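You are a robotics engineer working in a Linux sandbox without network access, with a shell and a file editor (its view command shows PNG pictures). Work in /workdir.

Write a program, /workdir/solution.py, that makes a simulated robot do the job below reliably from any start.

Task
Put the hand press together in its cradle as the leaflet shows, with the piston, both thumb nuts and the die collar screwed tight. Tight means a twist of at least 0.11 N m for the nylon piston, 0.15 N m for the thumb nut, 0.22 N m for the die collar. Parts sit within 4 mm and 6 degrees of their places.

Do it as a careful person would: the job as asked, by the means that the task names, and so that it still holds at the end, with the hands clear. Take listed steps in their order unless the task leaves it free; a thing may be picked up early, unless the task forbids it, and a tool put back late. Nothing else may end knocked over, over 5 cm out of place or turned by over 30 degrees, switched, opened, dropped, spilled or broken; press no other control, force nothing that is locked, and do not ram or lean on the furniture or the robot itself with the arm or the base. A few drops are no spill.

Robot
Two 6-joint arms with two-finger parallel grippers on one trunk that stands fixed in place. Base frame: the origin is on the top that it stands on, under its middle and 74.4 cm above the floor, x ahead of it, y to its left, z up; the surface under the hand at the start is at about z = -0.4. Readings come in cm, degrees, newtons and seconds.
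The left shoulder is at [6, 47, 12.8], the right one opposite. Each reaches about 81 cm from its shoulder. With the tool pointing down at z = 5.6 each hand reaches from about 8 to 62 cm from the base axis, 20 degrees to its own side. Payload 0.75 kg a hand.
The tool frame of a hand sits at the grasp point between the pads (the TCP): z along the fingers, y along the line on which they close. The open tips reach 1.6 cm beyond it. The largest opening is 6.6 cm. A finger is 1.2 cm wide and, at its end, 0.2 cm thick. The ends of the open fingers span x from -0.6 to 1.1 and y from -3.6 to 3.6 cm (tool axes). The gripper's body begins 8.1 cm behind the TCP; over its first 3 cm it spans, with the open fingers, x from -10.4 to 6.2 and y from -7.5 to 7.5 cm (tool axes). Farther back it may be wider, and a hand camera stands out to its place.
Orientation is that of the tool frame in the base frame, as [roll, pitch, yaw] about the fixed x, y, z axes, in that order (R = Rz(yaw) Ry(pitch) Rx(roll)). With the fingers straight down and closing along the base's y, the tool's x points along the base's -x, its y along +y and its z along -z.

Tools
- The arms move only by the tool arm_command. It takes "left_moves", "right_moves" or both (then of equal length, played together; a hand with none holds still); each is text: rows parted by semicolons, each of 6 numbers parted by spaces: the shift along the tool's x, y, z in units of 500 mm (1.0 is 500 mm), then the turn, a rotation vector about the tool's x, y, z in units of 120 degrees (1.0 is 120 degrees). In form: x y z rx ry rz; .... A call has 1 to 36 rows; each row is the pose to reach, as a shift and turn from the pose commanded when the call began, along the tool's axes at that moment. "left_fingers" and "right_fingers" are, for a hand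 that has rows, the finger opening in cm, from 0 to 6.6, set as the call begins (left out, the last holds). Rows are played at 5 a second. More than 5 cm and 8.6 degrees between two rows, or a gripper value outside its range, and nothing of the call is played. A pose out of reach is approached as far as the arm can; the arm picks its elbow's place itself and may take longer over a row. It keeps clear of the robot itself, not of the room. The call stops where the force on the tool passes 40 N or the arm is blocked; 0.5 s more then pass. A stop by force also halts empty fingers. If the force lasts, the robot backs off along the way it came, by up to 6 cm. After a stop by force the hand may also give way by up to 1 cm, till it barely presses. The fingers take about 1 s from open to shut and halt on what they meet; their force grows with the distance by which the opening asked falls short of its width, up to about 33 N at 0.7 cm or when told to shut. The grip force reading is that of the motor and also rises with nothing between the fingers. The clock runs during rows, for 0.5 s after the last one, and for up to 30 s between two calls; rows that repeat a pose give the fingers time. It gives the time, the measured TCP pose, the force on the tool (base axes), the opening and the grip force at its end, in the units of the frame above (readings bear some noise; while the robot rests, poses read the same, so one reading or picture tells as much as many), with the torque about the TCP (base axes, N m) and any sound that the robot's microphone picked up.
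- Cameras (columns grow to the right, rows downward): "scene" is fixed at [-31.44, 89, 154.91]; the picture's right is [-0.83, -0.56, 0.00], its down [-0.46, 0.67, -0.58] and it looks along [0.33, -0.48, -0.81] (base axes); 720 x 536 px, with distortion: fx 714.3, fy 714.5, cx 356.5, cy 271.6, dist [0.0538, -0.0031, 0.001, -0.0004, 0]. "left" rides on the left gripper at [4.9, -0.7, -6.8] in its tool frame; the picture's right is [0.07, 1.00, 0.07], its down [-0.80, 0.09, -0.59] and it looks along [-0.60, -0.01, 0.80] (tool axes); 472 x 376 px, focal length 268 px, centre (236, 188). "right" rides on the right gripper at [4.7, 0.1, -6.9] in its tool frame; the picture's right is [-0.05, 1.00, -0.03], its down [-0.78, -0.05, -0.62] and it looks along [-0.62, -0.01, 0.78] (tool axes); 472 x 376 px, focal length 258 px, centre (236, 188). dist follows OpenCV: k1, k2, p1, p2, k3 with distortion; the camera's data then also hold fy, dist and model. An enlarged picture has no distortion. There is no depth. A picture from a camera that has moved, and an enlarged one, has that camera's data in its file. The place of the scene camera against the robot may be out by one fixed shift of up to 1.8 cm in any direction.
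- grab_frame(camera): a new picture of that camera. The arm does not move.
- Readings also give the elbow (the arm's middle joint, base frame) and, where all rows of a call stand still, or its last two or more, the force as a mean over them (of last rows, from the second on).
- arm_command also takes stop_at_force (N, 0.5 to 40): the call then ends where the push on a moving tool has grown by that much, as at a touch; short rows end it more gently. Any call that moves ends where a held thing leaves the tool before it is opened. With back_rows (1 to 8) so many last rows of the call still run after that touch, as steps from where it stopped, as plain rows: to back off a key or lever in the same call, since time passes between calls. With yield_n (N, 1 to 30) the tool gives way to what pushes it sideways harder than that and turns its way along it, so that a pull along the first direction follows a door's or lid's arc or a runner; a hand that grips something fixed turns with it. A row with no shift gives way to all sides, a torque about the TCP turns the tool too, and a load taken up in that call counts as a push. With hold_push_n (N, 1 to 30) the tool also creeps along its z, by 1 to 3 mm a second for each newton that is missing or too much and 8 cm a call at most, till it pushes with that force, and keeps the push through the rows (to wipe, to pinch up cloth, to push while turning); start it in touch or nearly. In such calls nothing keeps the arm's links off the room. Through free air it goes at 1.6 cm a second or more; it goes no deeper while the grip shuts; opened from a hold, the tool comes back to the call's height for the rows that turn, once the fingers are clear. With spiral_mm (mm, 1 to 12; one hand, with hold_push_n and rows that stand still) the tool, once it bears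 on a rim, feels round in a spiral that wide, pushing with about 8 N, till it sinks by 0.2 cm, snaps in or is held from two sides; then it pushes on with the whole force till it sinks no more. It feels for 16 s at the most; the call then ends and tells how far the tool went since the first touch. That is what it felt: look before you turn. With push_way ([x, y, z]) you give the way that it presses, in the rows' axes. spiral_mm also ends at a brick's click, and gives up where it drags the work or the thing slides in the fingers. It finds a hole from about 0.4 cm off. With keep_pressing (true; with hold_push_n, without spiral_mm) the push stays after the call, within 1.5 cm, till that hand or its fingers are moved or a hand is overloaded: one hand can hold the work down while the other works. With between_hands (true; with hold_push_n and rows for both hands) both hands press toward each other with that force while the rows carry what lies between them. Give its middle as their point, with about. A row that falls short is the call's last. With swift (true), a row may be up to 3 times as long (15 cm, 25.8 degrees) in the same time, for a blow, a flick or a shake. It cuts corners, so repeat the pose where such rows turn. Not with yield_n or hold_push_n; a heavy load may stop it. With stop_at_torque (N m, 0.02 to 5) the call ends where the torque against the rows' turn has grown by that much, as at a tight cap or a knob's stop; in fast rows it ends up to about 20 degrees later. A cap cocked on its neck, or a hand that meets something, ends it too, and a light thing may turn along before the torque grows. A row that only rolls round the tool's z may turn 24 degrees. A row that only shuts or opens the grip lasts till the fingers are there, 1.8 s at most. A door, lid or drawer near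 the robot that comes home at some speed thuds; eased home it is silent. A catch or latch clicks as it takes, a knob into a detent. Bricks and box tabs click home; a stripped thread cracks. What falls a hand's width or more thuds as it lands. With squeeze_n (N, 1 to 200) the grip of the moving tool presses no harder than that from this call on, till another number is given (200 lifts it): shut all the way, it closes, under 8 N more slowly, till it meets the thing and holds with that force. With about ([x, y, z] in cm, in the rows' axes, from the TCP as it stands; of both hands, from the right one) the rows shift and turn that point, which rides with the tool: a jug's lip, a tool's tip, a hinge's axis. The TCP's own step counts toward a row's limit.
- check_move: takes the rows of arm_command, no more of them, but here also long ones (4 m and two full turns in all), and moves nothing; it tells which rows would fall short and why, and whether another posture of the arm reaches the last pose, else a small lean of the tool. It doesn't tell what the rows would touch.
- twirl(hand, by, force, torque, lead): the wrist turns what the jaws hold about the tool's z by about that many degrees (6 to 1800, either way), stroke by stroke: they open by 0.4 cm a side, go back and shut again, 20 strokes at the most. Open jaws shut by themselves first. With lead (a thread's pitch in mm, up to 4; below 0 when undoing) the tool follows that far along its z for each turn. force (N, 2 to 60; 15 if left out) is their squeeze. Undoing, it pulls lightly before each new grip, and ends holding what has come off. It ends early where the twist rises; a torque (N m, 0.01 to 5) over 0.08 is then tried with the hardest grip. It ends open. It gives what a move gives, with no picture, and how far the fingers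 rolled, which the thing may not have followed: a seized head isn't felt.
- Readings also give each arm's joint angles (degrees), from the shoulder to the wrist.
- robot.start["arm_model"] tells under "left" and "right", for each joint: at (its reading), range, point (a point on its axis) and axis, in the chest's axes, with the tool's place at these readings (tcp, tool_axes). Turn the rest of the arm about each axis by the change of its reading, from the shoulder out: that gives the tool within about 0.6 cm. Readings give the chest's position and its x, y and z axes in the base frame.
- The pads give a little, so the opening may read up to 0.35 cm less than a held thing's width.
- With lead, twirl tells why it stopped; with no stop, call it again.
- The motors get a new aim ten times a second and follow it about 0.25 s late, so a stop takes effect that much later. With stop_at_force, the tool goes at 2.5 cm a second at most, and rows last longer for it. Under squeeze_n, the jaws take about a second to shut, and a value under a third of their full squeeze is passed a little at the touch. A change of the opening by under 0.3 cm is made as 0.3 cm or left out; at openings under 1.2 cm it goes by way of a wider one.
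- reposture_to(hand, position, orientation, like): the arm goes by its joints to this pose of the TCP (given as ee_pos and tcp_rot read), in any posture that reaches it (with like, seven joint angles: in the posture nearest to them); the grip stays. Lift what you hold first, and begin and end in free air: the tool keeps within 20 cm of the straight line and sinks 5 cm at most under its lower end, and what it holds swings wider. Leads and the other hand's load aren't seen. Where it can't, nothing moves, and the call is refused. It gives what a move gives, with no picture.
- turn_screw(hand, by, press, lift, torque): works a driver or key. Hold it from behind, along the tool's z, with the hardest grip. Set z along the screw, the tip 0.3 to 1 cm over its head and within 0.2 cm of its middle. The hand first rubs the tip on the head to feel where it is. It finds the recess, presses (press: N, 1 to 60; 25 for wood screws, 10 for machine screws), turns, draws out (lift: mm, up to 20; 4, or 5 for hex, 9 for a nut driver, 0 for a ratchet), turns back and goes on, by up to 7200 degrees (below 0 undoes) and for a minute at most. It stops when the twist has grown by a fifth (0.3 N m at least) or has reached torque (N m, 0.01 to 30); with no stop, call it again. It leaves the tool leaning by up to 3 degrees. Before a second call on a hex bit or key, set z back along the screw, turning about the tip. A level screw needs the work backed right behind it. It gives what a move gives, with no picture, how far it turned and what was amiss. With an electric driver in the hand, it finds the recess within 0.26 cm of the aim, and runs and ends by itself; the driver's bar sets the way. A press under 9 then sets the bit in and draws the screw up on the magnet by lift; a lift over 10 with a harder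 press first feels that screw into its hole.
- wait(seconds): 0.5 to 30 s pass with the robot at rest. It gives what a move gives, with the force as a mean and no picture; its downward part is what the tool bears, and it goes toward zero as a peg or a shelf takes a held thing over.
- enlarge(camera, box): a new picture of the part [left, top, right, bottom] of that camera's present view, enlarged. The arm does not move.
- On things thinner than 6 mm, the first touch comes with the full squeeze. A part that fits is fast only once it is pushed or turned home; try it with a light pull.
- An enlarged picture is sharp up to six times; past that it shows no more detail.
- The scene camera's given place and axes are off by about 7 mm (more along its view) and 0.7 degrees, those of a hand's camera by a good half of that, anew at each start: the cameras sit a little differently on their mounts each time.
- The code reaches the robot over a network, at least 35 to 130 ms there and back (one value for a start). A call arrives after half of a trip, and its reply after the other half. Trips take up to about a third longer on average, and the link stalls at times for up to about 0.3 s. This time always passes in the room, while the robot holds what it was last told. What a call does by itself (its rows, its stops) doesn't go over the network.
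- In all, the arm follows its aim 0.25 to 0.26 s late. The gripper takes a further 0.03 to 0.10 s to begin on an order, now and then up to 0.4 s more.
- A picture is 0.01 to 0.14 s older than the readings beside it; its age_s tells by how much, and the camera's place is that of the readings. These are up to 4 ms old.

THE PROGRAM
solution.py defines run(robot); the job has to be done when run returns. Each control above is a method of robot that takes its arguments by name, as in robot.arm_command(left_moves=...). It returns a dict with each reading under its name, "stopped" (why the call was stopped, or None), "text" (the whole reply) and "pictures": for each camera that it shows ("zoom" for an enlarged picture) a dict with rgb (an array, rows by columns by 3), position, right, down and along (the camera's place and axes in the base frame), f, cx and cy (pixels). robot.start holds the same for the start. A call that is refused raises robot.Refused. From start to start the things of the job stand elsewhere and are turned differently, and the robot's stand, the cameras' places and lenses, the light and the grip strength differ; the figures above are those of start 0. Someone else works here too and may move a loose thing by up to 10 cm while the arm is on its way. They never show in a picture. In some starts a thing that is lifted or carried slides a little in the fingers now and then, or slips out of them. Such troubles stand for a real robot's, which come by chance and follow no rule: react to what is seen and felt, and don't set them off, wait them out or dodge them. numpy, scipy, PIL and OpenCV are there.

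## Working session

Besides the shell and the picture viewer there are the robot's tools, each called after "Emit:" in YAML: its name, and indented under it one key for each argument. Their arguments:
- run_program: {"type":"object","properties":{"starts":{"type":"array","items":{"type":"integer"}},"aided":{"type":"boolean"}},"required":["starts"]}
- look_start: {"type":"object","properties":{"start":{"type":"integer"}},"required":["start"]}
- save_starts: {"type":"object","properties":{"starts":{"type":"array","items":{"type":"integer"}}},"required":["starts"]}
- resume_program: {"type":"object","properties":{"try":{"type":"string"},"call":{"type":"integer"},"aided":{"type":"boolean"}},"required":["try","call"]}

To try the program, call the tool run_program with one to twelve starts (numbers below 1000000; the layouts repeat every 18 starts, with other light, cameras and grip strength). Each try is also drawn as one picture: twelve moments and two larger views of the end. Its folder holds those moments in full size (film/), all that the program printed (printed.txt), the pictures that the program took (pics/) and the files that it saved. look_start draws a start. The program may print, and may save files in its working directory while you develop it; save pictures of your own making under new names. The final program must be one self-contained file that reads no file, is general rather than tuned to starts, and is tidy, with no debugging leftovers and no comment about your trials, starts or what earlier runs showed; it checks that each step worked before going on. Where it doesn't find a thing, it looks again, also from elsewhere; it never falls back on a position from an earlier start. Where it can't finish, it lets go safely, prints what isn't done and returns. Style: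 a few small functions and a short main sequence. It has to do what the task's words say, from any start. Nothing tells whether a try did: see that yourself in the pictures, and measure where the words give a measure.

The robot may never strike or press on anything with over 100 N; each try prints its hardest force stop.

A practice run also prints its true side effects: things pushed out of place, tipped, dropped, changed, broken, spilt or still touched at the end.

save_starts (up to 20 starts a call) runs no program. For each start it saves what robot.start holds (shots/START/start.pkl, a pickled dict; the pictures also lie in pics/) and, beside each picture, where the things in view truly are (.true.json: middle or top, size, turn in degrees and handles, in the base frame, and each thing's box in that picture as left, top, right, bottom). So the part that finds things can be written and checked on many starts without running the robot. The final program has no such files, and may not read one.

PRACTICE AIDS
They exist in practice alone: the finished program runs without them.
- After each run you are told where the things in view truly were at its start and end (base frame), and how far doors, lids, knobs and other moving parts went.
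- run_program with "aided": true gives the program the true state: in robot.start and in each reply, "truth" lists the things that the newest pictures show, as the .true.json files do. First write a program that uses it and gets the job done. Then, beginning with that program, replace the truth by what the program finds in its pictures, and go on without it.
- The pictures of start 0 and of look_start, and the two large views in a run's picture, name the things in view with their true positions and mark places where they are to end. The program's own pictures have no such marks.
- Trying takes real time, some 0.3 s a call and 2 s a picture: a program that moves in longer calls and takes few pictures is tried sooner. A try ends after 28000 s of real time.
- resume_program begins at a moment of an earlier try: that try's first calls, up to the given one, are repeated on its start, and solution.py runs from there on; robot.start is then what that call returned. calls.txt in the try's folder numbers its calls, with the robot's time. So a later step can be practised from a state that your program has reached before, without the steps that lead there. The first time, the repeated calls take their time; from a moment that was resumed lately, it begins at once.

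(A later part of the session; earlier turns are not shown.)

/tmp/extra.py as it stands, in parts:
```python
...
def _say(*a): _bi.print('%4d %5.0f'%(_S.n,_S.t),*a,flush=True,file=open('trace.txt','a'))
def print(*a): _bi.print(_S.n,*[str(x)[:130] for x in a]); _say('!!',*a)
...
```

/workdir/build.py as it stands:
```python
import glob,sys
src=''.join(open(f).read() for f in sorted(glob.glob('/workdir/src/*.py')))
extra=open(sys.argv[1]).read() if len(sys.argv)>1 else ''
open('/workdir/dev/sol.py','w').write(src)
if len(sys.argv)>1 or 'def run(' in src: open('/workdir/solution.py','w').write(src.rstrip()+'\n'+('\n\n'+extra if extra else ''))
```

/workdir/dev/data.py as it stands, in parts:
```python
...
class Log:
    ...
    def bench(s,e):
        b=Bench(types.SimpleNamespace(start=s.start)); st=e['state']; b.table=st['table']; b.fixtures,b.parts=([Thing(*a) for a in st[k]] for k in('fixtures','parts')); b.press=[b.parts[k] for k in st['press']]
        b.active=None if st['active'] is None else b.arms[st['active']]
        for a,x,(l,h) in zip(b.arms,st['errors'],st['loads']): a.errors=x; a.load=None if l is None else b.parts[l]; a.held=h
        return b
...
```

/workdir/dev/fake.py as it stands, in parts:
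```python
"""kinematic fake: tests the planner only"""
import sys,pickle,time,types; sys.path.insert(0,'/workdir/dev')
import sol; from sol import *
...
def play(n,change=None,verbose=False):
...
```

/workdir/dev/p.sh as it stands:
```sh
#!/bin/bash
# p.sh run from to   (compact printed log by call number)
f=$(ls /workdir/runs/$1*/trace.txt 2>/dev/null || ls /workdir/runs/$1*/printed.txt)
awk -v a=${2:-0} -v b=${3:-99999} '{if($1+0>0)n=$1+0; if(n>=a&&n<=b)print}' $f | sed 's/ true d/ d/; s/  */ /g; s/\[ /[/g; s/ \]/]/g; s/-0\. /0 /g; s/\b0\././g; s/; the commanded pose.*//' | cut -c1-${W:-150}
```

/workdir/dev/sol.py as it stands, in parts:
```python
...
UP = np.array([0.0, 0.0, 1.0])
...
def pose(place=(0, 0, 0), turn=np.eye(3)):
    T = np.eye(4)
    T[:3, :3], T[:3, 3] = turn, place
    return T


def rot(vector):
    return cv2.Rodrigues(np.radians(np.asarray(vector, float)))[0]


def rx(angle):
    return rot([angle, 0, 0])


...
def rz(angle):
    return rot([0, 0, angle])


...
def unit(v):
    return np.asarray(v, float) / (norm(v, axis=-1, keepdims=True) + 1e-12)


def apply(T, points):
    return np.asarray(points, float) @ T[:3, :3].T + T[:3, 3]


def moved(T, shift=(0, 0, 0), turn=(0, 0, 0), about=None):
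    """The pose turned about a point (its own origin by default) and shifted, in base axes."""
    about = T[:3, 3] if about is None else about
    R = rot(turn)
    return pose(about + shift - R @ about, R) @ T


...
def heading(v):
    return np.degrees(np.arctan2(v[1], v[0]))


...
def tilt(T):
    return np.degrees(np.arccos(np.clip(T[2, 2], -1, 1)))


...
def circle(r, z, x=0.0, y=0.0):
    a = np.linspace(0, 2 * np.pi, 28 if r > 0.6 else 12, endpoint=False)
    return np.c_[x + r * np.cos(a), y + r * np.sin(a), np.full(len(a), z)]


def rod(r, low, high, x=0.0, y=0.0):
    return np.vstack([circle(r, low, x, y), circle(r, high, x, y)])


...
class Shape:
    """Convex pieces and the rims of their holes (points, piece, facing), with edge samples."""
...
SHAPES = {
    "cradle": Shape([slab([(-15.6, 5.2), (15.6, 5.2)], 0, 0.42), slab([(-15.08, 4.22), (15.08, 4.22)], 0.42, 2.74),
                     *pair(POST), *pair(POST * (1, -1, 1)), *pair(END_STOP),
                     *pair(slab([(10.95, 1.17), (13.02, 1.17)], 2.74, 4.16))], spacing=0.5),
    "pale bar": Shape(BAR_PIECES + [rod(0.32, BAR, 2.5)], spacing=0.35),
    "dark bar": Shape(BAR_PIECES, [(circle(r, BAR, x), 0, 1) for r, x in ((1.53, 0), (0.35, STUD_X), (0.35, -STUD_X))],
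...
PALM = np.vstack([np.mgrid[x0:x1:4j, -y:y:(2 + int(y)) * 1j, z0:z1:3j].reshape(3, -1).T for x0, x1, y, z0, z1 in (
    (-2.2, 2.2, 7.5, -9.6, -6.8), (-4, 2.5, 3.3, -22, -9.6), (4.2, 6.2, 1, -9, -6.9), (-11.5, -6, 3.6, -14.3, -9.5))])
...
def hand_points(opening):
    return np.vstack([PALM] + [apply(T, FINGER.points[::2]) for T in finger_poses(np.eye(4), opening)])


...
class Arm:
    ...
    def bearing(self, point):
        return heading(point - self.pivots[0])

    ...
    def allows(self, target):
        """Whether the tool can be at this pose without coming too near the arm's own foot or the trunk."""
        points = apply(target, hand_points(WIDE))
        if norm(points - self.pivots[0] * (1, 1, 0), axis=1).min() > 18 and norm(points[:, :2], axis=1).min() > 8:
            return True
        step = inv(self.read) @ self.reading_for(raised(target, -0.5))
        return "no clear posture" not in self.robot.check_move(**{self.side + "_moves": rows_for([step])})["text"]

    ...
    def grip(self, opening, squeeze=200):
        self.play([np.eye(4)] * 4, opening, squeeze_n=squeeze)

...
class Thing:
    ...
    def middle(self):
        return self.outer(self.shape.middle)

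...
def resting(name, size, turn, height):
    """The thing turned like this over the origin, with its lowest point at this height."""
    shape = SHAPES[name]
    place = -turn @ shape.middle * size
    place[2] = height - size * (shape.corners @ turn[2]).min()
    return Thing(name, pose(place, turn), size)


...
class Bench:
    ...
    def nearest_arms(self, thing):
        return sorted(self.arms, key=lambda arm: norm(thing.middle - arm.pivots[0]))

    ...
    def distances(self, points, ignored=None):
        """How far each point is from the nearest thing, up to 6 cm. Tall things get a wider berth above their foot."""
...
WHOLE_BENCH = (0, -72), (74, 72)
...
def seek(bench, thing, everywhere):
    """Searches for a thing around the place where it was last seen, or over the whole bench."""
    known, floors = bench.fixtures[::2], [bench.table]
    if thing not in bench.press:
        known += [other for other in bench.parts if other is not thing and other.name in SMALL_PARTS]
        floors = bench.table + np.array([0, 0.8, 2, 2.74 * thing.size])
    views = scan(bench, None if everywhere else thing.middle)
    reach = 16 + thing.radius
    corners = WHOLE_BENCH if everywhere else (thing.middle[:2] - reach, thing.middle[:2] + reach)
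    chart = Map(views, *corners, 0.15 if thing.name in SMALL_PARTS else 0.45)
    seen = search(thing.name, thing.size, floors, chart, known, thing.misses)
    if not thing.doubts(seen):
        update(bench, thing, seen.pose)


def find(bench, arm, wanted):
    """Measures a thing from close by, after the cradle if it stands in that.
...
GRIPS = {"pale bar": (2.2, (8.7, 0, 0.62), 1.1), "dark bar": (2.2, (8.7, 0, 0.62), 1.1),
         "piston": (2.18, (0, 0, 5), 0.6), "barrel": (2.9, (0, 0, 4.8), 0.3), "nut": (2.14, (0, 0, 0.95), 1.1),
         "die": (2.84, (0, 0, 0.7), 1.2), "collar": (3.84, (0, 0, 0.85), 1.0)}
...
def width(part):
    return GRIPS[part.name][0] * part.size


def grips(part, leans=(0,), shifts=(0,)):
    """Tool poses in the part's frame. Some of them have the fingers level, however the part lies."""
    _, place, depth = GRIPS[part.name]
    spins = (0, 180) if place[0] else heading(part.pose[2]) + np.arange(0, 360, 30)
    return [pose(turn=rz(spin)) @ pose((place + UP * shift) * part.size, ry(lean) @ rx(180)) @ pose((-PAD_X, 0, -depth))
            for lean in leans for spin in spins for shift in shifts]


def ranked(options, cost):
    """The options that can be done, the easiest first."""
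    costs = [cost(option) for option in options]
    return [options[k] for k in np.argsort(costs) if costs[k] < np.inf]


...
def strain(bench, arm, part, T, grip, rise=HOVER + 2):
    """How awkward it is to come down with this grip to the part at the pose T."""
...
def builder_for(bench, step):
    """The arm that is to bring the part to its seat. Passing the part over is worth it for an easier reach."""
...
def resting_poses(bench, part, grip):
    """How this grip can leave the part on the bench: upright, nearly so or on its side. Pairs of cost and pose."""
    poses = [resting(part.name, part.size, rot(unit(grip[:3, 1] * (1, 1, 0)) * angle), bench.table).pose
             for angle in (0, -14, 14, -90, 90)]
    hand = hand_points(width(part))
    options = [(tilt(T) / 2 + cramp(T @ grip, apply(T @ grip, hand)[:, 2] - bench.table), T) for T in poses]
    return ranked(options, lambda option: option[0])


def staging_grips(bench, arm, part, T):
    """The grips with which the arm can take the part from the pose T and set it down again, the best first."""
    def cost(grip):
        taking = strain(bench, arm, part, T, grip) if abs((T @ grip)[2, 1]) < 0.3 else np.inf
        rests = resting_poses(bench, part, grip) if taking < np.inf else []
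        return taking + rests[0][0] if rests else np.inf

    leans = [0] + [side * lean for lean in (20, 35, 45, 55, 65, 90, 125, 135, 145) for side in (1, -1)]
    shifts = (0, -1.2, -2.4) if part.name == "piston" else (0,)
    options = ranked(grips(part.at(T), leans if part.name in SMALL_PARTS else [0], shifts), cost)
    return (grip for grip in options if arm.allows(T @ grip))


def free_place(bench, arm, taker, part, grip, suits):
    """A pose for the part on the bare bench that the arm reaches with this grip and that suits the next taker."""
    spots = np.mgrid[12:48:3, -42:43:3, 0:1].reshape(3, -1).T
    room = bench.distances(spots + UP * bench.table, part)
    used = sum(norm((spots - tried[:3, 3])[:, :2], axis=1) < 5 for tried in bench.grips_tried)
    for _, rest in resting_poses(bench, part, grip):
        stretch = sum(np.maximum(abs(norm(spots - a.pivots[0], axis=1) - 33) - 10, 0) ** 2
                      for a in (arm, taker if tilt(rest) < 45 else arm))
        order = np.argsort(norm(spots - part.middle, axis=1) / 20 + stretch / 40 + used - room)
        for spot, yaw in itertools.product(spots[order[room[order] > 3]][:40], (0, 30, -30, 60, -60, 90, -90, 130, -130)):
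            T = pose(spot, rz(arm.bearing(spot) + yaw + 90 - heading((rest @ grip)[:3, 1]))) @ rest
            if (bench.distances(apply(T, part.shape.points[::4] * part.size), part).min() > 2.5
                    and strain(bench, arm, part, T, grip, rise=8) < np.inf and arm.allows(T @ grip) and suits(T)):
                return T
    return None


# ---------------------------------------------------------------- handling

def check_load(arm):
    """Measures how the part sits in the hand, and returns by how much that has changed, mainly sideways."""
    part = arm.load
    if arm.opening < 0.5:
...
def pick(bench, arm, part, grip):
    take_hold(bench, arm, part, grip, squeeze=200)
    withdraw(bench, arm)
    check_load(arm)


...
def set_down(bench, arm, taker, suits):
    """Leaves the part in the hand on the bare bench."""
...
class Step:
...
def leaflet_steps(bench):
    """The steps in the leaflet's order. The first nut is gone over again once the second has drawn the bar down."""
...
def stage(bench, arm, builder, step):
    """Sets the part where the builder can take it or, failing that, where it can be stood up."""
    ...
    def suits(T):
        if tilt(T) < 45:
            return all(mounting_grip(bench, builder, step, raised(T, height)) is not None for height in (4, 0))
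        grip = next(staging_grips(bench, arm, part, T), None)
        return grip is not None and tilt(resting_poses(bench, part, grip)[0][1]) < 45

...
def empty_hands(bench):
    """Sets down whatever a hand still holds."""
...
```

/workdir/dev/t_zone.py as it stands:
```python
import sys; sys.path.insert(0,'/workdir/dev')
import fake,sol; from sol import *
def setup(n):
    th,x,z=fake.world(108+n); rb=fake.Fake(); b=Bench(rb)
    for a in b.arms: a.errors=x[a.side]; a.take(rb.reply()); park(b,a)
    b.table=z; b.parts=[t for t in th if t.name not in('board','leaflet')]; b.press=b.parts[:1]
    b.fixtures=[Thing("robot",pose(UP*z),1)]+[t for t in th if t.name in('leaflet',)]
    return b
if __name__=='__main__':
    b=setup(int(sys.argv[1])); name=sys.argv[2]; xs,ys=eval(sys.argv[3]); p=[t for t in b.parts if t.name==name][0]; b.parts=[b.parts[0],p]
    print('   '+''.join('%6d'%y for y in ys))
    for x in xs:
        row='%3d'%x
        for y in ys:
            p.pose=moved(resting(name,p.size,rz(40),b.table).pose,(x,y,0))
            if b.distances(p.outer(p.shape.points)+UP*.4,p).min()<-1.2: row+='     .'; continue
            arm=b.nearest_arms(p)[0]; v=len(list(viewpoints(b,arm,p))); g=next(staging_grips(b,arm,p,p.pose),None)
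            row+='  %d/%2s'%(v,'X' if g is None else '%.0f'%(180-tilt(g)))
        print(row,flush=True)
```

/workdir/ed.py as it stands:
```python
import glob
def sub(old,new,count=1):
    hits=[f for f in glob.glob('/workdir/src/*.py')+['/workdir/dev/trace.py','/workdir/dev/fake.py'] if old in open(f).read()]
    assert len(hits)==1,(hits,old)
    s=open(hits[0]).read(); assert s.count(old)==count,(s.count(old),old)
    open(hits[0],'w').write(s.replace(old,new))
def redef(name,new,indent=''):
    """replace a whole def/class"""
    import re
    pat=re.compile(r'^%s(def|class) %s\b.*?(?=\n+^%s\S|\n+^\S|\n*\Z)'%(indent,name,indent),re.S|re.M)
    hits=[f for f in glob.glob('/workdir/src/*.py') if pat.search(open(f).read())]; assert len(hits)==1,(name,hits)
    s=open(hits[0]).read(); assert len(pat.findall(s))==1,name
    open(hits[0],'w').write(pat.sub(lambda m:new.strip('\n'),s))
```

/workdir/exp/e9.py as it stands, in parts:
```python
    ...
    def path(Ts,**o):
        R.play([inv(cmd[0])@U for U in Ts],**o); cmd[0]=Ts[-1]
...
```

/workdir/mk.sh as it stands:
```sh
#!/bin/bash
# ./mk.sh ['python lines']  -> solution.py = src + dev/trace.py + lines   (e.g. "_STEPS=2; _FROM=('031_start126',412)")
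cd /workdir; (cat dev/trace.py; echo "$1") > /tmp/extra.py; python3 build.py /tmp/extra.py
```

```bash
cd /workdir && python3 - <<'E'
from ed import *
sub("""    corners = WHOLE_BENCH if everywhere else (thing.middle[:2] - reach, thing.middle[:2] + reach)
""","""    corners = np.clip((thing.middle[:2] - reach, thing.middle[:2] + reach), *WHOLE_BENCH)
""")
sub("reach = 16 + thing.radius","reach = np.inf if everywhere else 16 + thing.radius")
E
cat > exp/flip.py <<'E'
_TRIES=999
def assemble(bench,troubles):
    steps=leaflet_steps(bench)
    for step in (steps[7],steps[4],steps[8],steps[2]):
        part=step.part; arm=bench.nearest_arms(part)[0]; _say('===== flip',part.name)
        for _ in range(3):
          try:
            empty_hands(bench); find(bench,arm,part)
            G=[g for g in ranked(grips(part,(55,-55,45,-45,65,-65)),lambda g:strain(bench,arm,part,part.pose,g)+abs(tilt(g)-120)/5 if abs((part.pose@g)[2,1])<.3 else np.inf)]
            g=next(g for g in G if arm.allows(part.pose@g)); pick(bench,arm,part,g)
            old=resting_poses
            def rp(bench,part,grip):
                out=[]
                for a in ((-95,95) if part.name=='barrel' else (-135,135,-125,125,-115,115)):
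                    T=resting(part.name,part.size,rot(unit(grip[:3,1]*(1,1,0))*a),bench.table+(0 if part.name=='barrel' else 2.5)).pose
                    if (T@grip)[2,2]<-.36: out.append((0,T))
                return out
            globals()['resting_poses']=rp
            try: set_down(bench,arm,arm,lambda T:True)
            finally: globals()['resting_poses']=old
            part.pose=moved(resting(part.name,part.size,np.eye(3),bench.table).pose,part.middle*(1,1,0)); break
          except troubles+(StopIteration,) as t: print('prep',part.name,t)
        _say('----- recover')
        for _ in range(7):
            try:
                empty_hands(bench); arm=bench.nearest_arms(part)[0]; find(bench,arm,part)
                if tilt(part.pose)<20: _say('upright'); break
                stage(bench,arm,builder_for(bench,step),step)
            except troubles as t: print(part.name,t)
E
./mk.sh "$(cat exp/flip.py)"
```

```text
(no output)
```

Emit:
run_program:
  starts: [198,200,203,205,210,215]
  aided: true

```text
start 198: the program ran to its end; ended at 1343 s after 870 calls; force stops 0; side effects: none; picture: runs/044_start198/film.png
truly, at the start (base frame, cm): pale press bar middle [28.2, 40.1, 3.0], turned 90.0 degrees; brass barrel middle [44.0, -22.4, 3.2], turned -86.0 degrees; dark press bar middle [37.1, 38.8, 2.3], turned -90.0 degrees; steel die middle [24.0, -32.3, 1.1], turned -36.0 degrees; nylon piston middle [38.6, -38.0, 1.7], turned 60.0 degrees; thumb nut middle [32.4, -30.2, 1.1], turned 130.0 degrees; thumb nut middle [26.9, -25.8, 1.1], turned -135.0 degrees; die collar middle [29.4, -43.7, 1.2], turned -104.0 degrees; press cradle middle [28.6, -1.7, 4.1], turned -90.0 degrees; hand press leaflet middle [62.0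, -9.3, 12.9], turned -95.0 degrees; brass parts board middle [34.1, -33.4, 0.7], turned -80.0 degrees; ribbed bar board middle [32.0, 39.4, 0.7], turned -97.0 degrees
truly, at the end (base frame, cm): pale press bar middle [28.2, 40.1, 3.0], turned 90.0 degrees; brass barrel middle [14.8, 6.3, 2.7], turned 20.0 degrees; dark press bar middle [37.1, 38.8, 2.3], turned -90.0 degrees; steel die middle [16.0, -21.6, 0.4], turned 47.0 degrees; nylon piston middle [39.0, -38.3, 1.7], turned -16.0 degrees; thumb nut middle [32.3, -30.2, 1.1], turned 130.0 degrees; thumb nut middle [20.2, -4.4, 0.4], turned -46.0 degrees; die collar middle [12.6, -1.1, 0.4], turned -142.0 degrees; ribbed bar board middle [32.0, 39.4, 0.7], turned -97.0 degrees; brass parts board middle [34.1, -33.5, 0.7], turned -80.0 degrees
190 prep die there is no place for the die
235 prep die there is no place for the die
277 prep die there is no place for the die
279 die the right arm was stopped: stopped in row 4 (right hand): the held thing left the tool; the commanded pose is now the measured one
311 prep nut there is no place for the nut
352 prep nut there is no place for the nut
354 prep nut the right arm was stopped: stopped in row 4 (right hand): the held thing left the tool; the commanded pose is now the measured one
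399 nut the nut was not where it was expected
572 nut the nut was not where it was expected
593 nut there is no way to take hold of the nut
611 nut there is no way to take hold of the nut
629 nut there is no way to take hold of the nut
647 nut there is no way to take hold of the nut
665 nut there is no way to take hold of the nut
692 prep collar there is no place for the collar
697 prep collar the right arm was stopped: stopped in row 7 (right hand): the held thing left the tool; the commanded pose is now the measured one
752 prep collar the collar was not where it was expected
868 The press is put together.
870 end real 1511 cpu 116 rss 437

start 200: the program ran to its end; ended at 1199 s after 751 calls; force stops 0; side effects: none; picture: runs/044_start200/film.png
truly, at the start (base frame, cm): pale press bar middle [16.9, 24.3, 3.2], turned 78.0 degrees; brass barrel middle [43.5, -33.6, 3.8], turned -54.0 degrees; dark press bar middle [26.9, 21.6, 2.5], turned 73.0 degrees; steel die middle [49.5, -56.7, 0.7], turned 147.0 degrees; nylon piston middle [43.0, -50.7, 2.1], turned -71.0 degrees; thumb nut middle [27.5, -34.5, 0.7], turned -27.0 degrees; thumb nut middle [49.1, -44.9, 1.4], turned -118.0 degrees; die collar middle [34.3, -43.0, 1.5], turned -64.0 degrees; brass parts board middle [40.8, -43.5, 1.1], turned -82.0 degrees; press cradle middle [26.8, -14.7, 4.5], turned -81.0 degrees; hand press leaflet middle [58.6, -4.2, 13.2], turned -86.0 degrees; ribbed bar board middle [21.4, 21.5, 0.9], turned -105.0 degrees
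truly, at the end (base frame, cm): pale press bar middle [16.9, 24.3, 3.2], turned 78.0 degrees; brass barrel middle [38.7, -0.4, 3.1], turned -167.0 degrees; dark press bar middle [26.9, 21.6, 2.5], turned 73.0 degrees; steel die middle [14.4, -24.0, 0.7], turned 178.0 degrees; nylon piston middle [43.5, -50.5, 2.0], turned 6.0 degrees; thumb nut middle [27.5, -34.5, 0.7], turned -27.0 degrees; thumb nut middle [14.5, -15.1, 0.7], turned 176.0 degrees; die collar middle [11.4, -6.0, 0.7], turned 23.0 degrees; brass parts board middle [40.8, -43.5, 1.1], turned -82.0 degrees; ribbed bar board middle [21.4, 21.5, 0.9], turned -105.0 degrees; press cradle middle [26.8, -14.7, 4.5], turned -81.0 degrees
186 prep die there is no place for the die
231 prep die there is no place for the die
279 prep die there is no place for the die
330 prep nut there is no place for the nut
377 prep nut there is no place for the nut
423 prep nut there is no place for the nut
476 prep collar there is no place for the collar
521 prep collar there is no place for the collar
567 prep collar there is no place for the collar
749 The press is put together.
751 end real 1240 cpu 83 rss 438

start 203: the program ran to its end; ended at 1108 s after 694 calls; force stops 0; side effects: none; picture: runs/044_start203/film.png
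truly, at the start (base frame, cm): pale press bar middle [26.3, 48.0, 2.7], turned 96.0 degrees; brass barrel middle [31.7, -29.6, 3.7], turned -5.0 degrees; dark press bar middle [35.9, 46.5, 2.0], turned 90.0 degrees; steel die middle [35.4, -13.6, 1.1], turned -171.0 degrees; nylon piston middle [44.3, -33.2, 1.5], turned 28.0 degrees; thumb nut middle [27.4, -13.5, 1.1], turned 152.0 degrees; thumb nut middle [42.2, -14.4, 1.1], turned 48.0 degrees; die collar middle [44.1, -18.1, 1.2], turned -113.0 degrees; press cradle middle [25.7, 9.9, 4.4], turned -87.0 degrees; hand press leaflet middle [59.7, 4.1, 12.8], turned -91.0 degrees; brass parts board middle [34.8, -23.6, 0.7], turned -99.0 degrees; ribbed bar board middle [30.4, 47.4, 0.5], turned -99.0 degrees
truly, at the end (base frame, cm): pale press bar middle [26.3, 48.0, 2.7], turned 96.0 degrees; brass barrel middle [14.9, 3.5, 2.9], turned 78.0 degrees; dark press bar middle [35.9, 46.5, 2.0], turned 90.0 degrees; steel die middle [11.9, -20.7, 0.3], turned 155.0 degrees; nylon piston middle [44.5, -33.7, 1.4], turned -27.0 degrees; thumb nut middle [27.4, -13.5, 1.1], turned 152.0 degrees; thumb nut middle [11.9, -8.7, 0.3], turned 178.0 degrees; die collar middle [14.9, -29.9, 0.4], turned -68.0 degrees; ribbed bar board middle [30.4, 47.4, 0.5], turned -99.0 degrees; brass parts board middle [34.8, -23.6, 0.7], turned -99.0 degrees; pink food colour bottle middle [48.2, -73.9, 40.2], turned -87.0 degrees; press cradle middle [25.7, 9.9, 4.4], turned -87.0 degrees
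191 prep die there is no place for the die
232 prep die there is no place for the die
273 prep die there is no place for the die
323 prep nut there is no place for the nut
369 prep nut there is no place for the nut
421 prep nut there is no place for the nut
475 prep collar there is no place for the collar
521 prep collar there is no place for the collar
562 prep collar there is no place for the collar
692 The press is put together.
694 end real 1159 cpu 81 rss 438

start 205: the program ran to its end; ended at 1168 s after 721 calls; force stops 0; side effects: none; picture: runs/044_start205/film.png
truly, at the start (base frame, cm): pale press bar middle [30.0, 40.1, 3.4], turned 91.0 degrees; brass barrel middle [40.1, -19.6, 3.9], turned -90.0 degrees; dark press bar middle [39.0, 38.4, 2.7], turned -99.0 degrees; steel die middle [35.1, -41.3, 1.6], turned -177.0 degrees; nylon piston middle [46.5, -29.3, 2.2], turned -106.0 degrees; thumb nut middle [48.4, -35.4, 1.6], turned 176.0 degrees; thumb nut middle [45.6, -38.9, 1.6], turned 7.0 degrees; die collar middle [48.1, -42.8, 1.6], turned 48.0 degrees; press cradle middle [29.3, -1.8, 4.7], turned -89.0 degrees; hand press leaflet middle [61.0, 1.6, 13.3], turned -85.0 degrees; brass parts board middle [38.7, -34.0, 1.2], turned -78.0 degrees; ribbed bar board middle [34.0, 39.3, 1.0], turned -99.0 degrees
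truly, at the end (base frame, cm): pale press bar middle [30.0, 40.1, 3.4], turned 91.0 degrees; brass barrel middle [12.2, 0.4, 3.3], turned -129.0 degrees; dark press bar middle [39.0, 38.4, 2.7], turned -99.0 degrees; steel die middle [11.7, -26.9, 0.8], turned -156.0 degrees; nylon piston middle [50.4, -30.8, 1.8], turned -39.0 degrees; thumb nut middle [48.4, -35.3, 1.6], turned 175.0 degrees; thumb nut middle [17.7, -21.3, 0.8], turned 24.0 degrees; die collar middle [10.5, -13.8, 0.8], turned 125.0 degrees; ribbed bar board middle [34.0, 39.3, 1.0], turned -99.0 degrees; brass parts board middle [38.7, -34.0, 1.2], turned -79.0 degrees
188 prep die there is no place for the die
231 prep die there is no place for the die
274 prep die there is no place for the die
326 prep nut there is no place for the nut
372 prep nut there is no place for the nut
412 prep nut the right arm was stopped: stopped in row 5 (right hand): the held thing left the tool; the commanded pose is now the measured one
450 prep collar there is no place for the collar
500 prep collar there is no place for the collar
546 prep collar there is no place for the collar
548 collar the right arm was stopped: stopped in row 6 (right hand): the held thing left the tool; the commanded pose is now the measured one
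596 collar the collar was not where it was expected
720 The press is put together.
721 end real 1325 cpu 91 rss 437

start 210: the program ran to its end; ended at 1230 s after 751 calls; force stops 0; side effects: none; picture: runs/044_start210/film.png
truly, at the start (base frame, cm): pale press bar middle [26.5, 42.9, 3.2], turned -103.0 degrees; brass barrel middle [45.9, -25.6, 3.7], turned 96.0 degrees; dark press bar middle [37.6, 40.9, 2.6], turned 73.0 degrees; steel die middle [30.3, -21.2, 1.3], turned -36.0 degrees; nylon piston middle [26.0, -31.4, 1.6], turned -142.0 degrees; thumb nut middle [28.7, -24.4, 1.3], turned -19.0 degrees; thumb nut middle [37.8, -40.9, 1.3], turned 124.0 degrees; die collar middle [28.8, -44.6, 1.0], turned 64.0 degrees; press cradle middle [32.9, 1.7, 4.4], turned -107.0 degrees; brass parts board middle [36.6, -31.6, 0.9], turned -91.0 degrees; ribbed bar board middle [31.3, 41.8, 0.9], turned -103.0 degrees; hand press leaflet middle [61.1, 5.2, 13.0], turned -91.0 degrees
truly, at the end (base frame, cm): pale press bar middle [26.5, 42.9, 3.2], turned -103.0 degrees; brass barrel middle [24.3, 5.6, 2.9], turned -95.0 degrees; dark press bar middle [37.6, 40.9, 2.6], turned 73.0 degrees; steel die middle [12.2, -27.1, 0.5], turned 118.0 degrees; nylon piston middle [26.0, -31.4, 1.6], turned -140.0 degrees; thumb nut middle [11.9, -3.1, 0.5], turned -176.0 degrees; thumb nut middle [37.8, -40.9, 1.3], turned 124.0 degrees; ribbed bar board middle [31.3, 41.8, 0.9], turned -103.0 degrees; brass parts board middle [36.6, -31.6, 0.9], turned -91.0 degrees
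187 prep die there is no place for the die
223 prep die there is no place for the die
263 prep die there is no place for the die
311 prep nut there is no place for the nut
353 prep nut there is no place for the nut
394 prep nut there is no place for the nut
452 prep collar the right arm was stopped: stopped in row 5 (right hand): the held thing left the tool; the commanded pose is now the measured one
485 prep collar there is no place for the collar
530 prep collar there is no place for the collar
640 barrel the barrel was not where it was expected
743 barrel the barrel was not where it was expected
749 The press is put together.
751 end real 1385 cpu 103 rss 438

start 215: the program ran to its end; ended at 1232 s after 752 calls; force stops 0; side effects: none; picture: runs/044_start215/film.png
truly, at the start (base frame, cm): pale press bar middle [33.5, 44.6, 2.5], turned -75.0 degrees; brass barrel middle [32.9, -17.4, 3.2], turned 46.0 degrees; dark press bar middle [42.0, 47.0, 1.9], turned 88.0 degrees; steel die middle [17.3, -31.4, 0.8], turned 93.0 degrees; thumb nut middle [23.0, -21.4, 0.8], turned 178.0 degrees; thumb nut middle [13.3, -13.4, 0.0], turned -81.0 degrees; die collar middle [23.5, -33.1, 0.8], turned -106.0 degrees; press cradle middle [27.0, 8.6, 3.9], turned -115.0 degrees; hand press leaflet middle [54.5, -5.0, 12.5], turned -104.0 degrees; brass parts board middle [23.4, -24.5, 0.4], turned -98.0 degrees; ribbed bar board middle [37.7, 45.6, 0.3], turned -89.0 degrees
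truly, at the end (base frame, cm): pale press bar middle [33.5, 44.6, 2.5], turned -75.0 degrees; brass barrel middle [42.4, -29.6, 2.5], turned 138.0 degrees; dark press bar middle [42.0, 47.0, 1.9], turned 88.0 degrees; steel die middle [45.1, -41.9, 0.0], turned -22.0 degrees; nylon piston middle [30.5, -34.0, 1.4], turned 156.0 degrees; thumb nut middle [38.8, -35.9, 0.0], turned -104.0 degrees; thumb nut middle [13.3, -13.4, 0.0], turned -81.0 degrees; die collar middle [23.8, -41.9, 0.1], turned -48.0 degrees; ribbed bar board middle [37.7, 45.6, 0.3], turned -89.0 degrees; brass parts board middle [23.4, -24.7, 0.4], turned -99.0 degrees; press cradle middle [27.0, 8.6, 3.9], turned -115.0 degrees
190 prep die there is no place for the die
238 prep die there is no place for the die
281 prep die there is no place for the die
332 prep nut there is no place for the nut
382 prep nut there is no place for the nut
428 prep nut there is no place for the nut
481 prep collar there is no place for the collar
529 prep collar there is no place for the collar
575 prep collar there is no place for the collar
626 prep barrel there is no place for the barrel
675 prep barrel there is no place for the barrel
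722 prep barrel there is no place for the barrel
750 The press is put together.
752 end real 1327 cpu 75 rss 438
```

```bash
cd /workdir; W=150 dev/p.sh 044_start198 350 612; echo; for r in 198 200 203 205 210 215; do echo "-- $r"; W=130 dev/p.sh 044_start$r | awk '/flip barrel/{f=1} f' | awk '/recover/{g=1} g' | grep -E "see . barrel [23]|pick|!!|upright|seek" | head -9; done
```

```text
 352 546 hand nut m0.85 open -.12 shift [.02 -.01 -.01] turn [. .6 -.] d[0 .1 -.] tilt 1 yaw -109.0
 352 546 !! prep nut there is no place for the nut
 352 546 attempt
 354 550 !! prep nut the right arm was stopped: stopped in row 4 (right hand): the held thing left the tool
 354 550 ----- recover
 354 550 attempt
 362 562 see r nut 3 m0.02 at [14.55 -12.02 .42] moved [-.39 .09 -.02] tilt 5.4 d[-4.1 -.8 .] tilt 180 yaw -48.0
 399 601 scan 7
 399 601 seek nut [18.53 -11.17 -.14] tilt 2 m0.69 [18.53 -11.17 -.14] d[-.1 . -.5] tilt 180 yaw -48.0
 399 601 !! nut the nut was not where it was expected
 399 601 attempt
 412 628 see r nut 3 m0.02 at [18.57 -10.86 -.19] moved [.05 .31 -.05] tilt 8.3 d[-1.6 -6.5 -.6] tilt 180 yaw -46.0
 572 803 scan 30
 572 803 seek nut [20.18 -4.46 -.03] tilt 8 m0.67 [20.18 -4.46 -.03] d[0 -.1 -.4] tilt 180 yaw -46.0
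 572 803 !! nut the nut was not where it was expected
 572 803 attempt
 585 839 see r nut 3 m0.62 at [20.2 -4.34 .38] moved [.02 .12 .41] tilt 178.9 d[. .1 -.] tilt 180 yaw -46.0
 593 852 see r nut 3 m0.63 at [20.21 -4.33 .36] moved [.01 .01 -.02] tilt 178.8 d[. .1 -.] tilt 180 yaw -46.0
 593 852 !! nut there is no way to take hold of the nut
 593 852 attempt
 602 865 see r nut 3 m0.64 at [20.2 -4.34 .37] moved [-.02 -.01 .01] tilt 178.6 d[0 .1 -.] tilt 180 yaw -46.0
 611 879 see r nut 3 m0.63 at [20.2 -4.34 .35] moved [. -.01 -.02] tilt 178.4 d[0 .1 -.1] tilt 180 yaw -46.0
 611 879 !! nut there is no way to take hold of the nut
 611 879 attempt

-- 198
 813 1220 see r barrel 3 m0.75 at [15.26 -11.79 1.41] moved [.22 -.21 -1.39] tilt 96.0 d[0 .1 .] tilt 96 yaw -13.0
 819 1231 see r barrel 3 m0.74 at [15.26 -11.8 1.4] moved [0 -.01 -.01] tilt 96.0 d[0 .1 -.] tilt 96 yaw -13.0
 819 1231 pick right barrel lean 65 strain 3.2
 868 1335 see l barrel 3 m0.75 at [14.76 6.18 2.89] moved [-.03 -.16 .09] tilt .1 d[0 -.1 .2] tilt 0 yaw 20.0
 868 1335 upright
 868 1335 !! The press is put together.
 870 1343 !! end real 1511 cpu 116 rss 437
-- 200
 645 1010 see r barrel 3 m0.68 at [42.2 -23.91 2.05] moved [-.06 -.1 -1.24] tilt 95.8 d[.5 .2 .3] tilt 96 yaw 41.0
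 651 1019 see r barrel 3 m0.69 at [42.18 -23.91 2.06] moved [-.02 -.01 .01] tilt 95.7 d[.5 .2 .4] tilt 96 yaw 41.0
 651 1019 pick right barrel lean 90 strain 2.0
 693 1086 see r barrel 3 m0.68 at [39.06 -14.81 1.98] moved [-.02 -.02 .35] tilt 95.6 d[.5 .2 .3] tilt 96 yaw 104.0
 700 1096 see r barrel 3 m0.66 at [39.05 -14.8 1.97] moved [-.01 .01 -.02] tilt 95.8 d[.4 .2 .3] tilt 96 yaw 104.0
 700 1096 pick right barrel lean 65 strain 7.1
 749 1191 see l barrel 3 m0.72 at [39.17 -.33 3.29] moved [.04 -.5 .] tilt .3 d[.5 .1 .2] tilt 0 yaw -167.0
 749 1191 upright
 749 1191 !! The press is put together.
-- 203
 636 1002 see r barrel 3 m0.66 at [32.89 -41.86 1.5] moved [-.18 .13 -1.41] tilt 95.9 d[0 -.3 .1] tilt 96 yaw 75.0
 642 1011 see r barrel 3 m0.65 at [32.9 -41.85 1.49] moved [.02 .01 -.01] tilt 96.1 d[. -.2 .1] tilt 96 yaw 75.0
 643 1011 pick right barrel lean 65 strain 3.1
 692 1099 see l barrel 3 m0.75 at [15.13 3.51 2.95] moved [.05 .2 .04] tilt .3 d[.2 . .1] tilt 0 yaw 78.0
 692 1099 upright
 692 1099 !! The press is put together.
 694 1108 !! end real 1159 cpu 81 rss 438
-- 205
 658 1050 see r barrel 3 m0.71 at [18.58 -6.35 1.9] moved [.46 -.64 -1.46] tilt 96.0 d[0 .2 -.] tilt 96 yaw -71.0
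 664 1060 see r barrel 3 m0.69 at [18.56 -6.36 1.89] moved [-.01 -.01 -.01] tilt 96.1 d[0 .1 -.] tilt 96 yaw -71.0
 668 1060 pick right barrel lean 65 strain 3.3
 720 1162 see l barrel 3 m0.79 at [12.09 .5 3.38] moved [.12 . .02] tilt .3 d[-.1 .1 .1] tilt 0 yaw -129.0
 720 1162 upright
 720 1162 !! The press is put together.
 721 1168 !! end real 1325 cpu 91 rss 437
-- 210
 602 989 see r barrel 3 m0.15 at [39.14 -14.57 3.02] moved [-.15 .16 .06] tilt 1.7 d[-2.6 -.2 1.4] tilt 96 yaw 141.0
 640 1032 seek barrel [41.42 -14.63 1.6] tilt 96 m0.75 [41.42 -14.63 1.6] d[-.3 -.2 .] tilt 96 yaw 141.0
 640 1032 !! barrel the barrel was not where it was expected
 648 1056 see r barrel 3 m0.70 at [41.48 -14.57 1.75] moved [.06 .06 .15] tilt 95.8 d[-.2 -.2 .1] tilt 96 yaw 141.0
 654 1065 see r barrel 3 m0.72 at [41.48 -14.58 1.75] moved [. -.01 -.] tilt 95.7 d[-.2 -.2 .1] tilt 96 yaw 141.0
 655 1065 pick right barrel lean 65 strain 2.4
 703 1153 see l barrel 3 m0.10 at [21.41 6.12 3.21] moved [-.03 .04 .24] tilt 4.5 d[-2.9 .5 .3] tilt 0 yaw -95.0
 743 1208 seek barrel [24.36 5.36 3.15] tilt 1 m0.61 [24.36 5.36 3.14] d[.1 -.2 .2] tilt 0 yaw -95.0
 743 1208 !! barrel the barrel was not where it was expected
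-- 215
 750 1225 see r barrel 3 m0.75 at [42.68 -29.73 2.52] moved [-.04 -.02 .03] tilt .2 d[.3 -.1 .] tilt 0 yaw 138.0
 750 1225 upright
 750 1225 !! The press is put together.
 752 1232 !! end real 1327 cpu 75 rss 438
```

```bash
cd /workdir && cat > dev/t_flip.py <<'E'
from t_zone import *
import time
b=setup(0); steps=leaflet_steps(b)
for step in (steps[4],steps[7],steps[8]):
    p=step.part; keep=p.pose
    for x,y in ((20,-4.3),(30,-30)):
        p.pose=moved(resting(p.name,p.size,rz(40)@rx(179),b.table).pose,(x,y,0)); arm=b.nearest_arms(p)[0]
        G=list(staging_grips(b,arm,p,p.pose)); print(p.name,x,y,len(G))
        for g in G[:7]:
            R=resting_poses(b,p,g); print('   lean %.0f'%(180-tilt(g)),'strain %.1f'%strain(b,arm,p,p.pose,g),[(round(c,1),round(tilt(T))) for c,T in R],free_place(b,arm,arm,p,g,lambda T:True) is not None)
    p.pose=keep
E
python3 build.py; cd dev; python3 t_flip.py
```

```text
nut 20 -4.3 0
nut 30 -30 0
die 20 -4.3 4
   lean 145 strain 5.6 [(np.float64(48.6), 90)] True
   lean 145 strain 5.9 [(np.float64(48.6), 90)] True
   lean 145 strain 7.5 [(np.float64(48.6), 90)] True
   lean 145 strain 9.7 [(np.float64(48.6), 90)] True
die 30 -30 3
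   lean 145 strain 5.4 [(np.float64(48.6), 90)] True
   lean 145 strain 6.3 [(np.float64(48.6), 90)] True
   lean 145 strain 7.8 [(np.float64(48.6), 90)] True
collar 20 -4.3 5
   lean 145 strain 7.5 [(np.float64(47.8), 90)] True
   lean 145 strain 7.7 [(np.float64(47.8), 90)] True
   lean 145 strain 9.3 [(np.float64(47.8), 90)] True
   lean 135 strain 8.8 [(np.float64(50.5), 90)] True
   lean 135 strain 9.6 [(np.float64(50.5), 90)] True
collar 30 -30 7
   lean 145 strain 6.8 [(np.float64(47.8), 90)] True
   lean 145 strain 9.4 [(np.float64(47.8), 90)] True
   lean 145 strain 10.7 [(np.float64(47.8), 90)] True
   lean 135 strain 8.1 [(np.float64(50.5), 90)] True
   lean 135 strain 9.4 [(np.float64(50.5), 90)] True
   lean 135 strain 11.2 [(np.float64(50.5), 90)] True
   lean 135 strain 14.8 [(np.float64(50.5), 90)] True
```

```bash
cd /workdir && python3 - <<'E'
from ed import *
sub("(20, 35, 45, 55, 65, 90, 125, 135, 145)","(20, 35, 45, 55, 65, 90, 135, 145, 155)")
sub("""shifts = (0, -1.2, -2.4) if part.name == "piston" else (0,)""","""shifts = {"piston": (0, -1.2, -2.4), "nut": (0, -0.2)}.get(part.name, (0,))""")
E
python3 build.py; cd dev; python3 t_flip.py | grep -A3 -E "^(nut|die|col)" | cut -c1-80; cat > t_flip2.py <<'E'
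import sys; sys.path.insert(0,'/workdir/dev')
import fake,sol; from sol import *
def change(th,z):
    for t in th:
        if t.name in('nut','die','collar') and tilt(t.pose)<10: t.pose=moved(resting(t.name,t.size,rx(179),t.bottom).pose,t.middle*(1,1,0))
for n in map(int,sys.argv[1:]): fake.play(108+n,change)
E
(python3 t_flip2.py 0 2 5 > /tmp/a.txt & python3 t_flip2.py 6 9 17 > /tmp/b.txt; wait); cat /tmp/a.txt /tmp/b.txt | uniq | cut -c1-700
```

```text
nut 20 -4.3 0
nut 30 -30 0
die 20 -4.3 4
   lean 145 strain 5.6 [(np.float64(48.6), 90)] True
   lean 145 strain 5.9 [(np.float64(48.6), 90)] True
   lean 145 strain 7.5 [(np.float64(48.6), 90)] True
--
die 30 -30 3
   lean 145 strain 5.4 [(np.float64(48.6), 90)] True
   lean 145 strain 6.3 [(np.float64(48.6), 90)] True
   lean 145 strain 7.8 [(np.float64(48.6), 90)] True
collar 20 -4.3 5
   lean 145 strain 7.5 [(np.float64(47.8), 90)] True
   lean 145 strain 7.7 [(np.float64(47.8), 90)] True
   lean 145 strain 9.3 [(np.float64(47.8), 90)] True
--
collar 30 -30 7
   lean 145 strain 6.8 [(np.float64(47.8), 90)] True
   lean 145 strain 9.4 [(np.float64(47.8), 90)] True
   lean 145 strain 10.7 [(np.float64(47.8), 90)] True
L0 t669 c331+2 cpu23 L:pale R:pist/45 s3.9 >(15,-27) R:pist R:barr L:dark 
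    !! nut: there is no way to take hold of the nut 
    !! Stopped, as the nut could not be fitted. Not fitted: collar, nut, nut, die.
L2 t723 c374+19 cpu13 L:pale >(15,-12) R:pale s5.4 R:pist/55 >(24,-42) R:pist R:barr L:dark >(15,-12) R:dark s5.4 R:nut/145 s6.5 
    !! nut: there is no place for the nut 
    !! Stopped, as the nut could not be fitted. Not fitted: collar, nut, nut, die. 
    !! While clearing the hands: there is no place for the nut.
L5 t4144 c2249+44 cpu104 L:pale R:pist/65 s5.5 [room 0.6 [ 45.4 -32.9   7.8]->[12.2 -0.4  7.4]] >(12,-0) L:pist R:barr >(12,-0) L:barr L:dark R:nut/145 s7.4 >(18,-15)t90 R:nut/65 >(12,-0) L:nut R:nut/145 s6.5 >(18,-15)t90 R:nut/65 >(12,-0) L:nut R:die/145 s4.1 >(18,-15)t90 R:die/65 >(12,-0) L:die R:coll/145 s5.5 >(33,-42)t90 R:coll/55 >(12,0) L:coll OK
L6 t765 c395+14 cpu22 L:pale >(15,-9) R:pale s5.5 R:pist/55 s5.1 >(24,-42) R:pist R:barr L:dark >(15,-9) R:dark s5.5 
    !! nut: there is no way to take hold of the nut 
    !! Stopped, as the nut could not be fitted. Not fitted: collar, nut, nut, die.
L9 t3631 c2037+39 cpu95 L:pale R:pist/90 >(45,-42)t90 R:pist/65 >(12,-6) L:pist R:barr >(12,-0) L:barr L:dark R:nut/145 s3.7 >(12,-24)t90 R:nut/55 >(12,-9) L:nut s4.1 R:nut/145 >(45,-42)t90 R:nut/55 >(45,-36) R:nut R:die/145 s3.9 >(12,-21)t90 R:die/45 >(12,-9) L:die s5.5 R:coll/145 s3.4 >(45,-42)t90 R:coll/55 >(12,-9) L:coll s6.1 OK
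L17 t3547 c1941+45 cpu68 L:pale R:pist/45 s3.4 >(15,9) L:pist R:barr >(12,6) L:barr L:dark R:nut/145 s4.4 >(39,-33)t90 R:nut/55 >(12,9) L:nut R:nut/145 s5.7 >(39,-33)t90 R:nut/55 >(12,-6) L:nut R:die/145 s3.4 >(39,-33)t90 R:die/55 >(15,9) L:die R:coll/145 s5.7 >(39,-33)t90 R:coll/35 s3.6 >(12,3) L:coll s3.1 OK
```

```bash
cd /workdir/dev && cat > t_x.py <<'E'
from t_zone import *
b=setup(0); steps=leaflet_steps(b); p=steps[4].part
p.pose=moved(resting(p.name,p.size,rz(40)@rx(179),b.table).pose,(30,-30,0)); arm=b.arms[0]
for lean in (135,145,155,-135,-145,-155):
  for sh in (0,-.2):
    G=grips(p,(lean,),(sh,)); g=G[0]; H=hand_points(width(p)+1); z=apply(p.pose@g,H)[:,2]-b.table
    out=[]
    for a in(-90,90):
        T=resting(p.name,p.size,rot(unit(g[:3,1]*(1,1,0))*a),b.table).pose
        if (T@g)[2,2]<0: z2=apply(T@g,H)[:,2]-b.table; out=[round(180-tilt(T@g)),round(z2[:len(PALM)].min(),2),round(z2[len(PALM):].min(),2)]
    print(lean,sh,'palm %.2f finger %.2f'%(z[:len(PALM)].min(),z[len(PALM):].min()),sum(strain(b,arm,p,p.pose,g)<99 for g in G),out)
E
python3 t_x.py
```

```text
135 0 palm -0.04 finger -0.13 0 [45, np.float64(2.57), np.float64(0.36)]
135 -0.2 palm 0.16 finger 0.06 0 [45, np.float64(2.57), np.float64(0.36)]
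145 0 palm 2.73 finger -0.12 3 [55, np.float64(0.85), np.float64(0.37)]
145 -0.2 palm 2.93 finger 0.08 3 [55, np.float64(0.85), np.float64(0.37)]
155 0 palm 5.43 finger -0.08 7 [65, np.float64(-0.87), np.float64(0.39)]
155 -0.2 palm 5.63 finger 0.12 7 [65, np.float64(-0.87), np.float64(0.39)]
-135 0 palm 1.89 finger -0.15 1 [45, np.float64(0.2), np.float64(0.38)]
-135 -0.2 palm 2.09 finger 0.05 6 [45, np.float64(0.2), np.float64(0.38)]
-145 0 palm 3.58 finger -0.14 4 [55, np.float64(-2.54), np.float64(0.38)]
-145 -0.2 palm 3.78 finger 0.06 10 [55, np.float64(-2.54), np.float64(0.38)]
-155 0 palm 5.17 finger -0.10 10 [65, np.float64(-5.17), np.float64(0.41)]
-155 -0.2 palm 5.37 finger 0.10 10 [65, np.float64(-5.17), np.float64(0.41)]
```

```bash
cd /workdir && python3 - <<'E'
from ed import *
sub("(20, 35, 45, 55, 65, 90, 135, 145, 155)","(20, 35, 45, 55, 65, 90, 140, 145)")
sub('''upright, nearly so or on its side. Pairs of cost and pose."""''','''as upright as it can. Pairs of cost and pose."""''')
sub("for angle in (0, -14, 14, -90, 90)]","for angle in (0, -14, 14, -90, 90, -100, 100, 180)]")
redef('free_place','''
def free_place(bench, arm, taker, part, grip, suits):
    """A pose for the part on the bare bench that the arm reaches with this grip and that suits the next taker."""
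    def reached(T):
        return (bench.distances(apply(T, part.shape.points[::4] * part.size), part).min() > 2.5
                and strain(bench, arm, part, T, grip, rise=8) < np.inf and arm.allows(T @ grip))

    spots = np.mgrid[12:48:3, -42:43:3, 0:1].reshape(3, -1).T
    room = bench.distances(spots + UP * bench.table, part)
    used = sum(norm((spots - tried[:3, 3])[:, :2], axis=1) < 5 for tried in bench.grips_tried)
    cost = norm(spots - part.middle, axis=1) / 20 + (norm(spots, axis=1) < 14) + used - room
    for _, rest in resting_poses(bench, part, grip):
        stretch = sum(np.maximum(abs(norm(spots - a.pivots[0], axis=1) - 33) - 10, 0) ** 2
                      for a in (arm, taker if tilt(rest) < 45 else arm))
        order = np.argsort(cost + stretch / 40)
        poses = (pose(spot, rz(arm.bearing(spot) + yaw + 90 - heading((rest @ grip)[:3, 1]))) @ rest
                 for spot in spots[order[room[order] > 3]][:40] for yaw in (0, 30, -30, 60, -60, 90, -90, 130, -130))
        for T in itertools.islice(filter(reached, poses), 120 if tilt(rest) < 45 else 25):
            if suits(T):
                return T
    return None
''')
E
python3 build.py; cd dev; (python3 t_flip2.py 0 2 16 > /tmp/a.txt & python3 t_flip2.py 6 9 4 > /tmp/b.txt; wait); cat /tmp/a.txt /tmp/b.txt | uniq | cut -c1-500
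```

```text
L0 t3424 c1938+17 cpu71 L:pale R:pist/45 s3.9 >(15,-27) R:pist R:barr L:dark R:nut/140 s6.1 >(15,-27)t90 R:nut/55 >(15,-0) L:nut R:nut/140 s6.1 >(15,-27)t90 R:nut/55 >(15,-21) R:nut R:die/140 s3.9 >(15,-27)t90 R:die/35 s4.4 >(15,-21) R:die R:coll/145 s6.2 >(15,-27)t90 R:coll/35 s3.6 >(15,-21) R:coll s3.3 OK
L2 t3352 c1937+63 cpu71 L:pale >(15,-12) R:pale s5.4 R:pist/55 >(24,-42) R:pist R:barr L:dark >(15,-12) R:dark s5.4 R:nut/145 s6.5 >(18,-27)t100 R:nut/45 s8.6 >(15,-24) R:nut R:nut/140 s5.1 >(42,-24)t90 R:nut/35 s8.9 >(39,-18) R:nut R:die/140 s4.3 >(42,-24)t90 R:die/35 s5.2 >(39,-18) R:die R:coll/145 s6.3 >(24,-39)t90 R:coll/65 >(18,-30) R:coll s3.3 OK
L16 t3522 c1995+51 cpu72 L:pale R:pist/55 s3.8 >(15,-3) L:pist R:barr >(15,-0) L:barr L:dark R:nut/140 s5.3 >(12,-18)t90 R:nut/55 s3.1 >(18,-0) L:nut R:nut/140 s6.6 >(27,-42)t90 R:nut/55 >(15,-3) L:nut R:die/140 >(15,-6)t90 R:die/65 >(12,-0) L:die R:coll/145 s8.8 >(27,-42)t90 R:coll/35 s3.6 >(15,-3) L:coll s3.9 OK
L6 t3404 c1974+54 cpu66 L:pale >(15,-9) R:pale s5.5 R:pist/55 s5.1 >(24,-42) R:pist R:barr L:dark >(15,-9) R:dark s5.5 R:nut/140 s3.6 >(24,-42)t90 R:nut/65 >(21,-33) R:nut R:nut/140 s5.5 >(45,-27)t90 R:nut/55 >(42,-21) R:nut R:die/140 s3.4 >(24,-42)t90 R:die/65 >(21,-33) R:die R:coll/145 s3.9 >(45,-27)t90 R:coll/55 >(42,-24) R:coll s3.3 OK
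L9 t3623 c2033+36 cpu93 L:pale R:pist/90 >(45,-42)t90 R:pist/65 >(12,-6) L:pist R:barr >(12,-0) L:barr L:dark R:nut/140 s4.9 >(12,-18)t90 R:nut/55 >(12,-9) L:nut s4.1 R:nut/140 s3.0 >(45,-42)t90 R:nut/55 >(45,-36) R:nut R:die/140 s4.5 >(12,-21)t90 R:die/45 >(12,-9) L:die s5.5 R:coll/145 s3.4 >(45,-42)t90 R:coll/55 >(12,-9) L:coll s6.1 OK
L4 t3350 c1886+8 cpu57 L:pale >(12,0) R:pale s5.6 R:pist/65 >(24,-39) R:pist R:barr L:dark >(12,0) R:dark s5.6 R:nut/140 s7.0 >(45,-30)t90 R:nut/55 >(45,-30) R:nut R:nut/140 s5.8 >(45,-30)t90 R:nut/55 >(45,-30) R:nut R:die/140 s4.7 >(45,-30)t90 R:die/35 s5.2 >(45,-24) R:die R:coll/145 s4.5 >(45,-30)t90 R:coll/35 s4.3 >(45,-24) R:coll s3.6 OK
```

```bash
cd /workdir; cat > exp/flip.py <<'E'
_TRIES=999
_FL={'nut':(Shape([rod(1.07,0,1.04),rod(.7,1.04,1.49)],[(circle(.31,1.49),1,1),(circle(.31,0),0,-1)]),(2.14,(0,0,.72),1.1)),
     'die':(SHAPES['die'],GRIPS['die']),
     'collar':(Shape([rod(1.92,0,1.58)],[(circle(1.47,1.58),0,1),(circle(1.1,0),0,-1)]),GRIPS['collar'])}
def assemble(bench,troubles):
    steps=leaflet_steps(bench)
    for step in (steps[7],steps[4],steps[8]):
        part=step.part; real=SHAPES[part.name],GRIPS[part.name]
        for label,(shape,g) in (('flip',_FL[part.name]),('recover',real)):
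            _say('=====',label,part.name); SHAPES[part.name]=part.shape=shape; GRIPS[part.name]=g; bench.grips_tried=[]
            part.pose=moved(part.pose,turn=180*part.pose[:3,0],about=part.middle)
            for _ in range(7):
                try:
                    empty_hands(bench); arm=bench.nearest_arms(part)[0]
                    if tilt(part.pose)<20:
                        find(bench,arm,part)
                        if tilt(part.pose)<20: _say('upright'); break
                    stage(bench,arm,arm,step)
                except troubles as t: print(part.name,t)
E
./mk.sh "$(cat exp/flip.py)"
```

```text
(no output)
```

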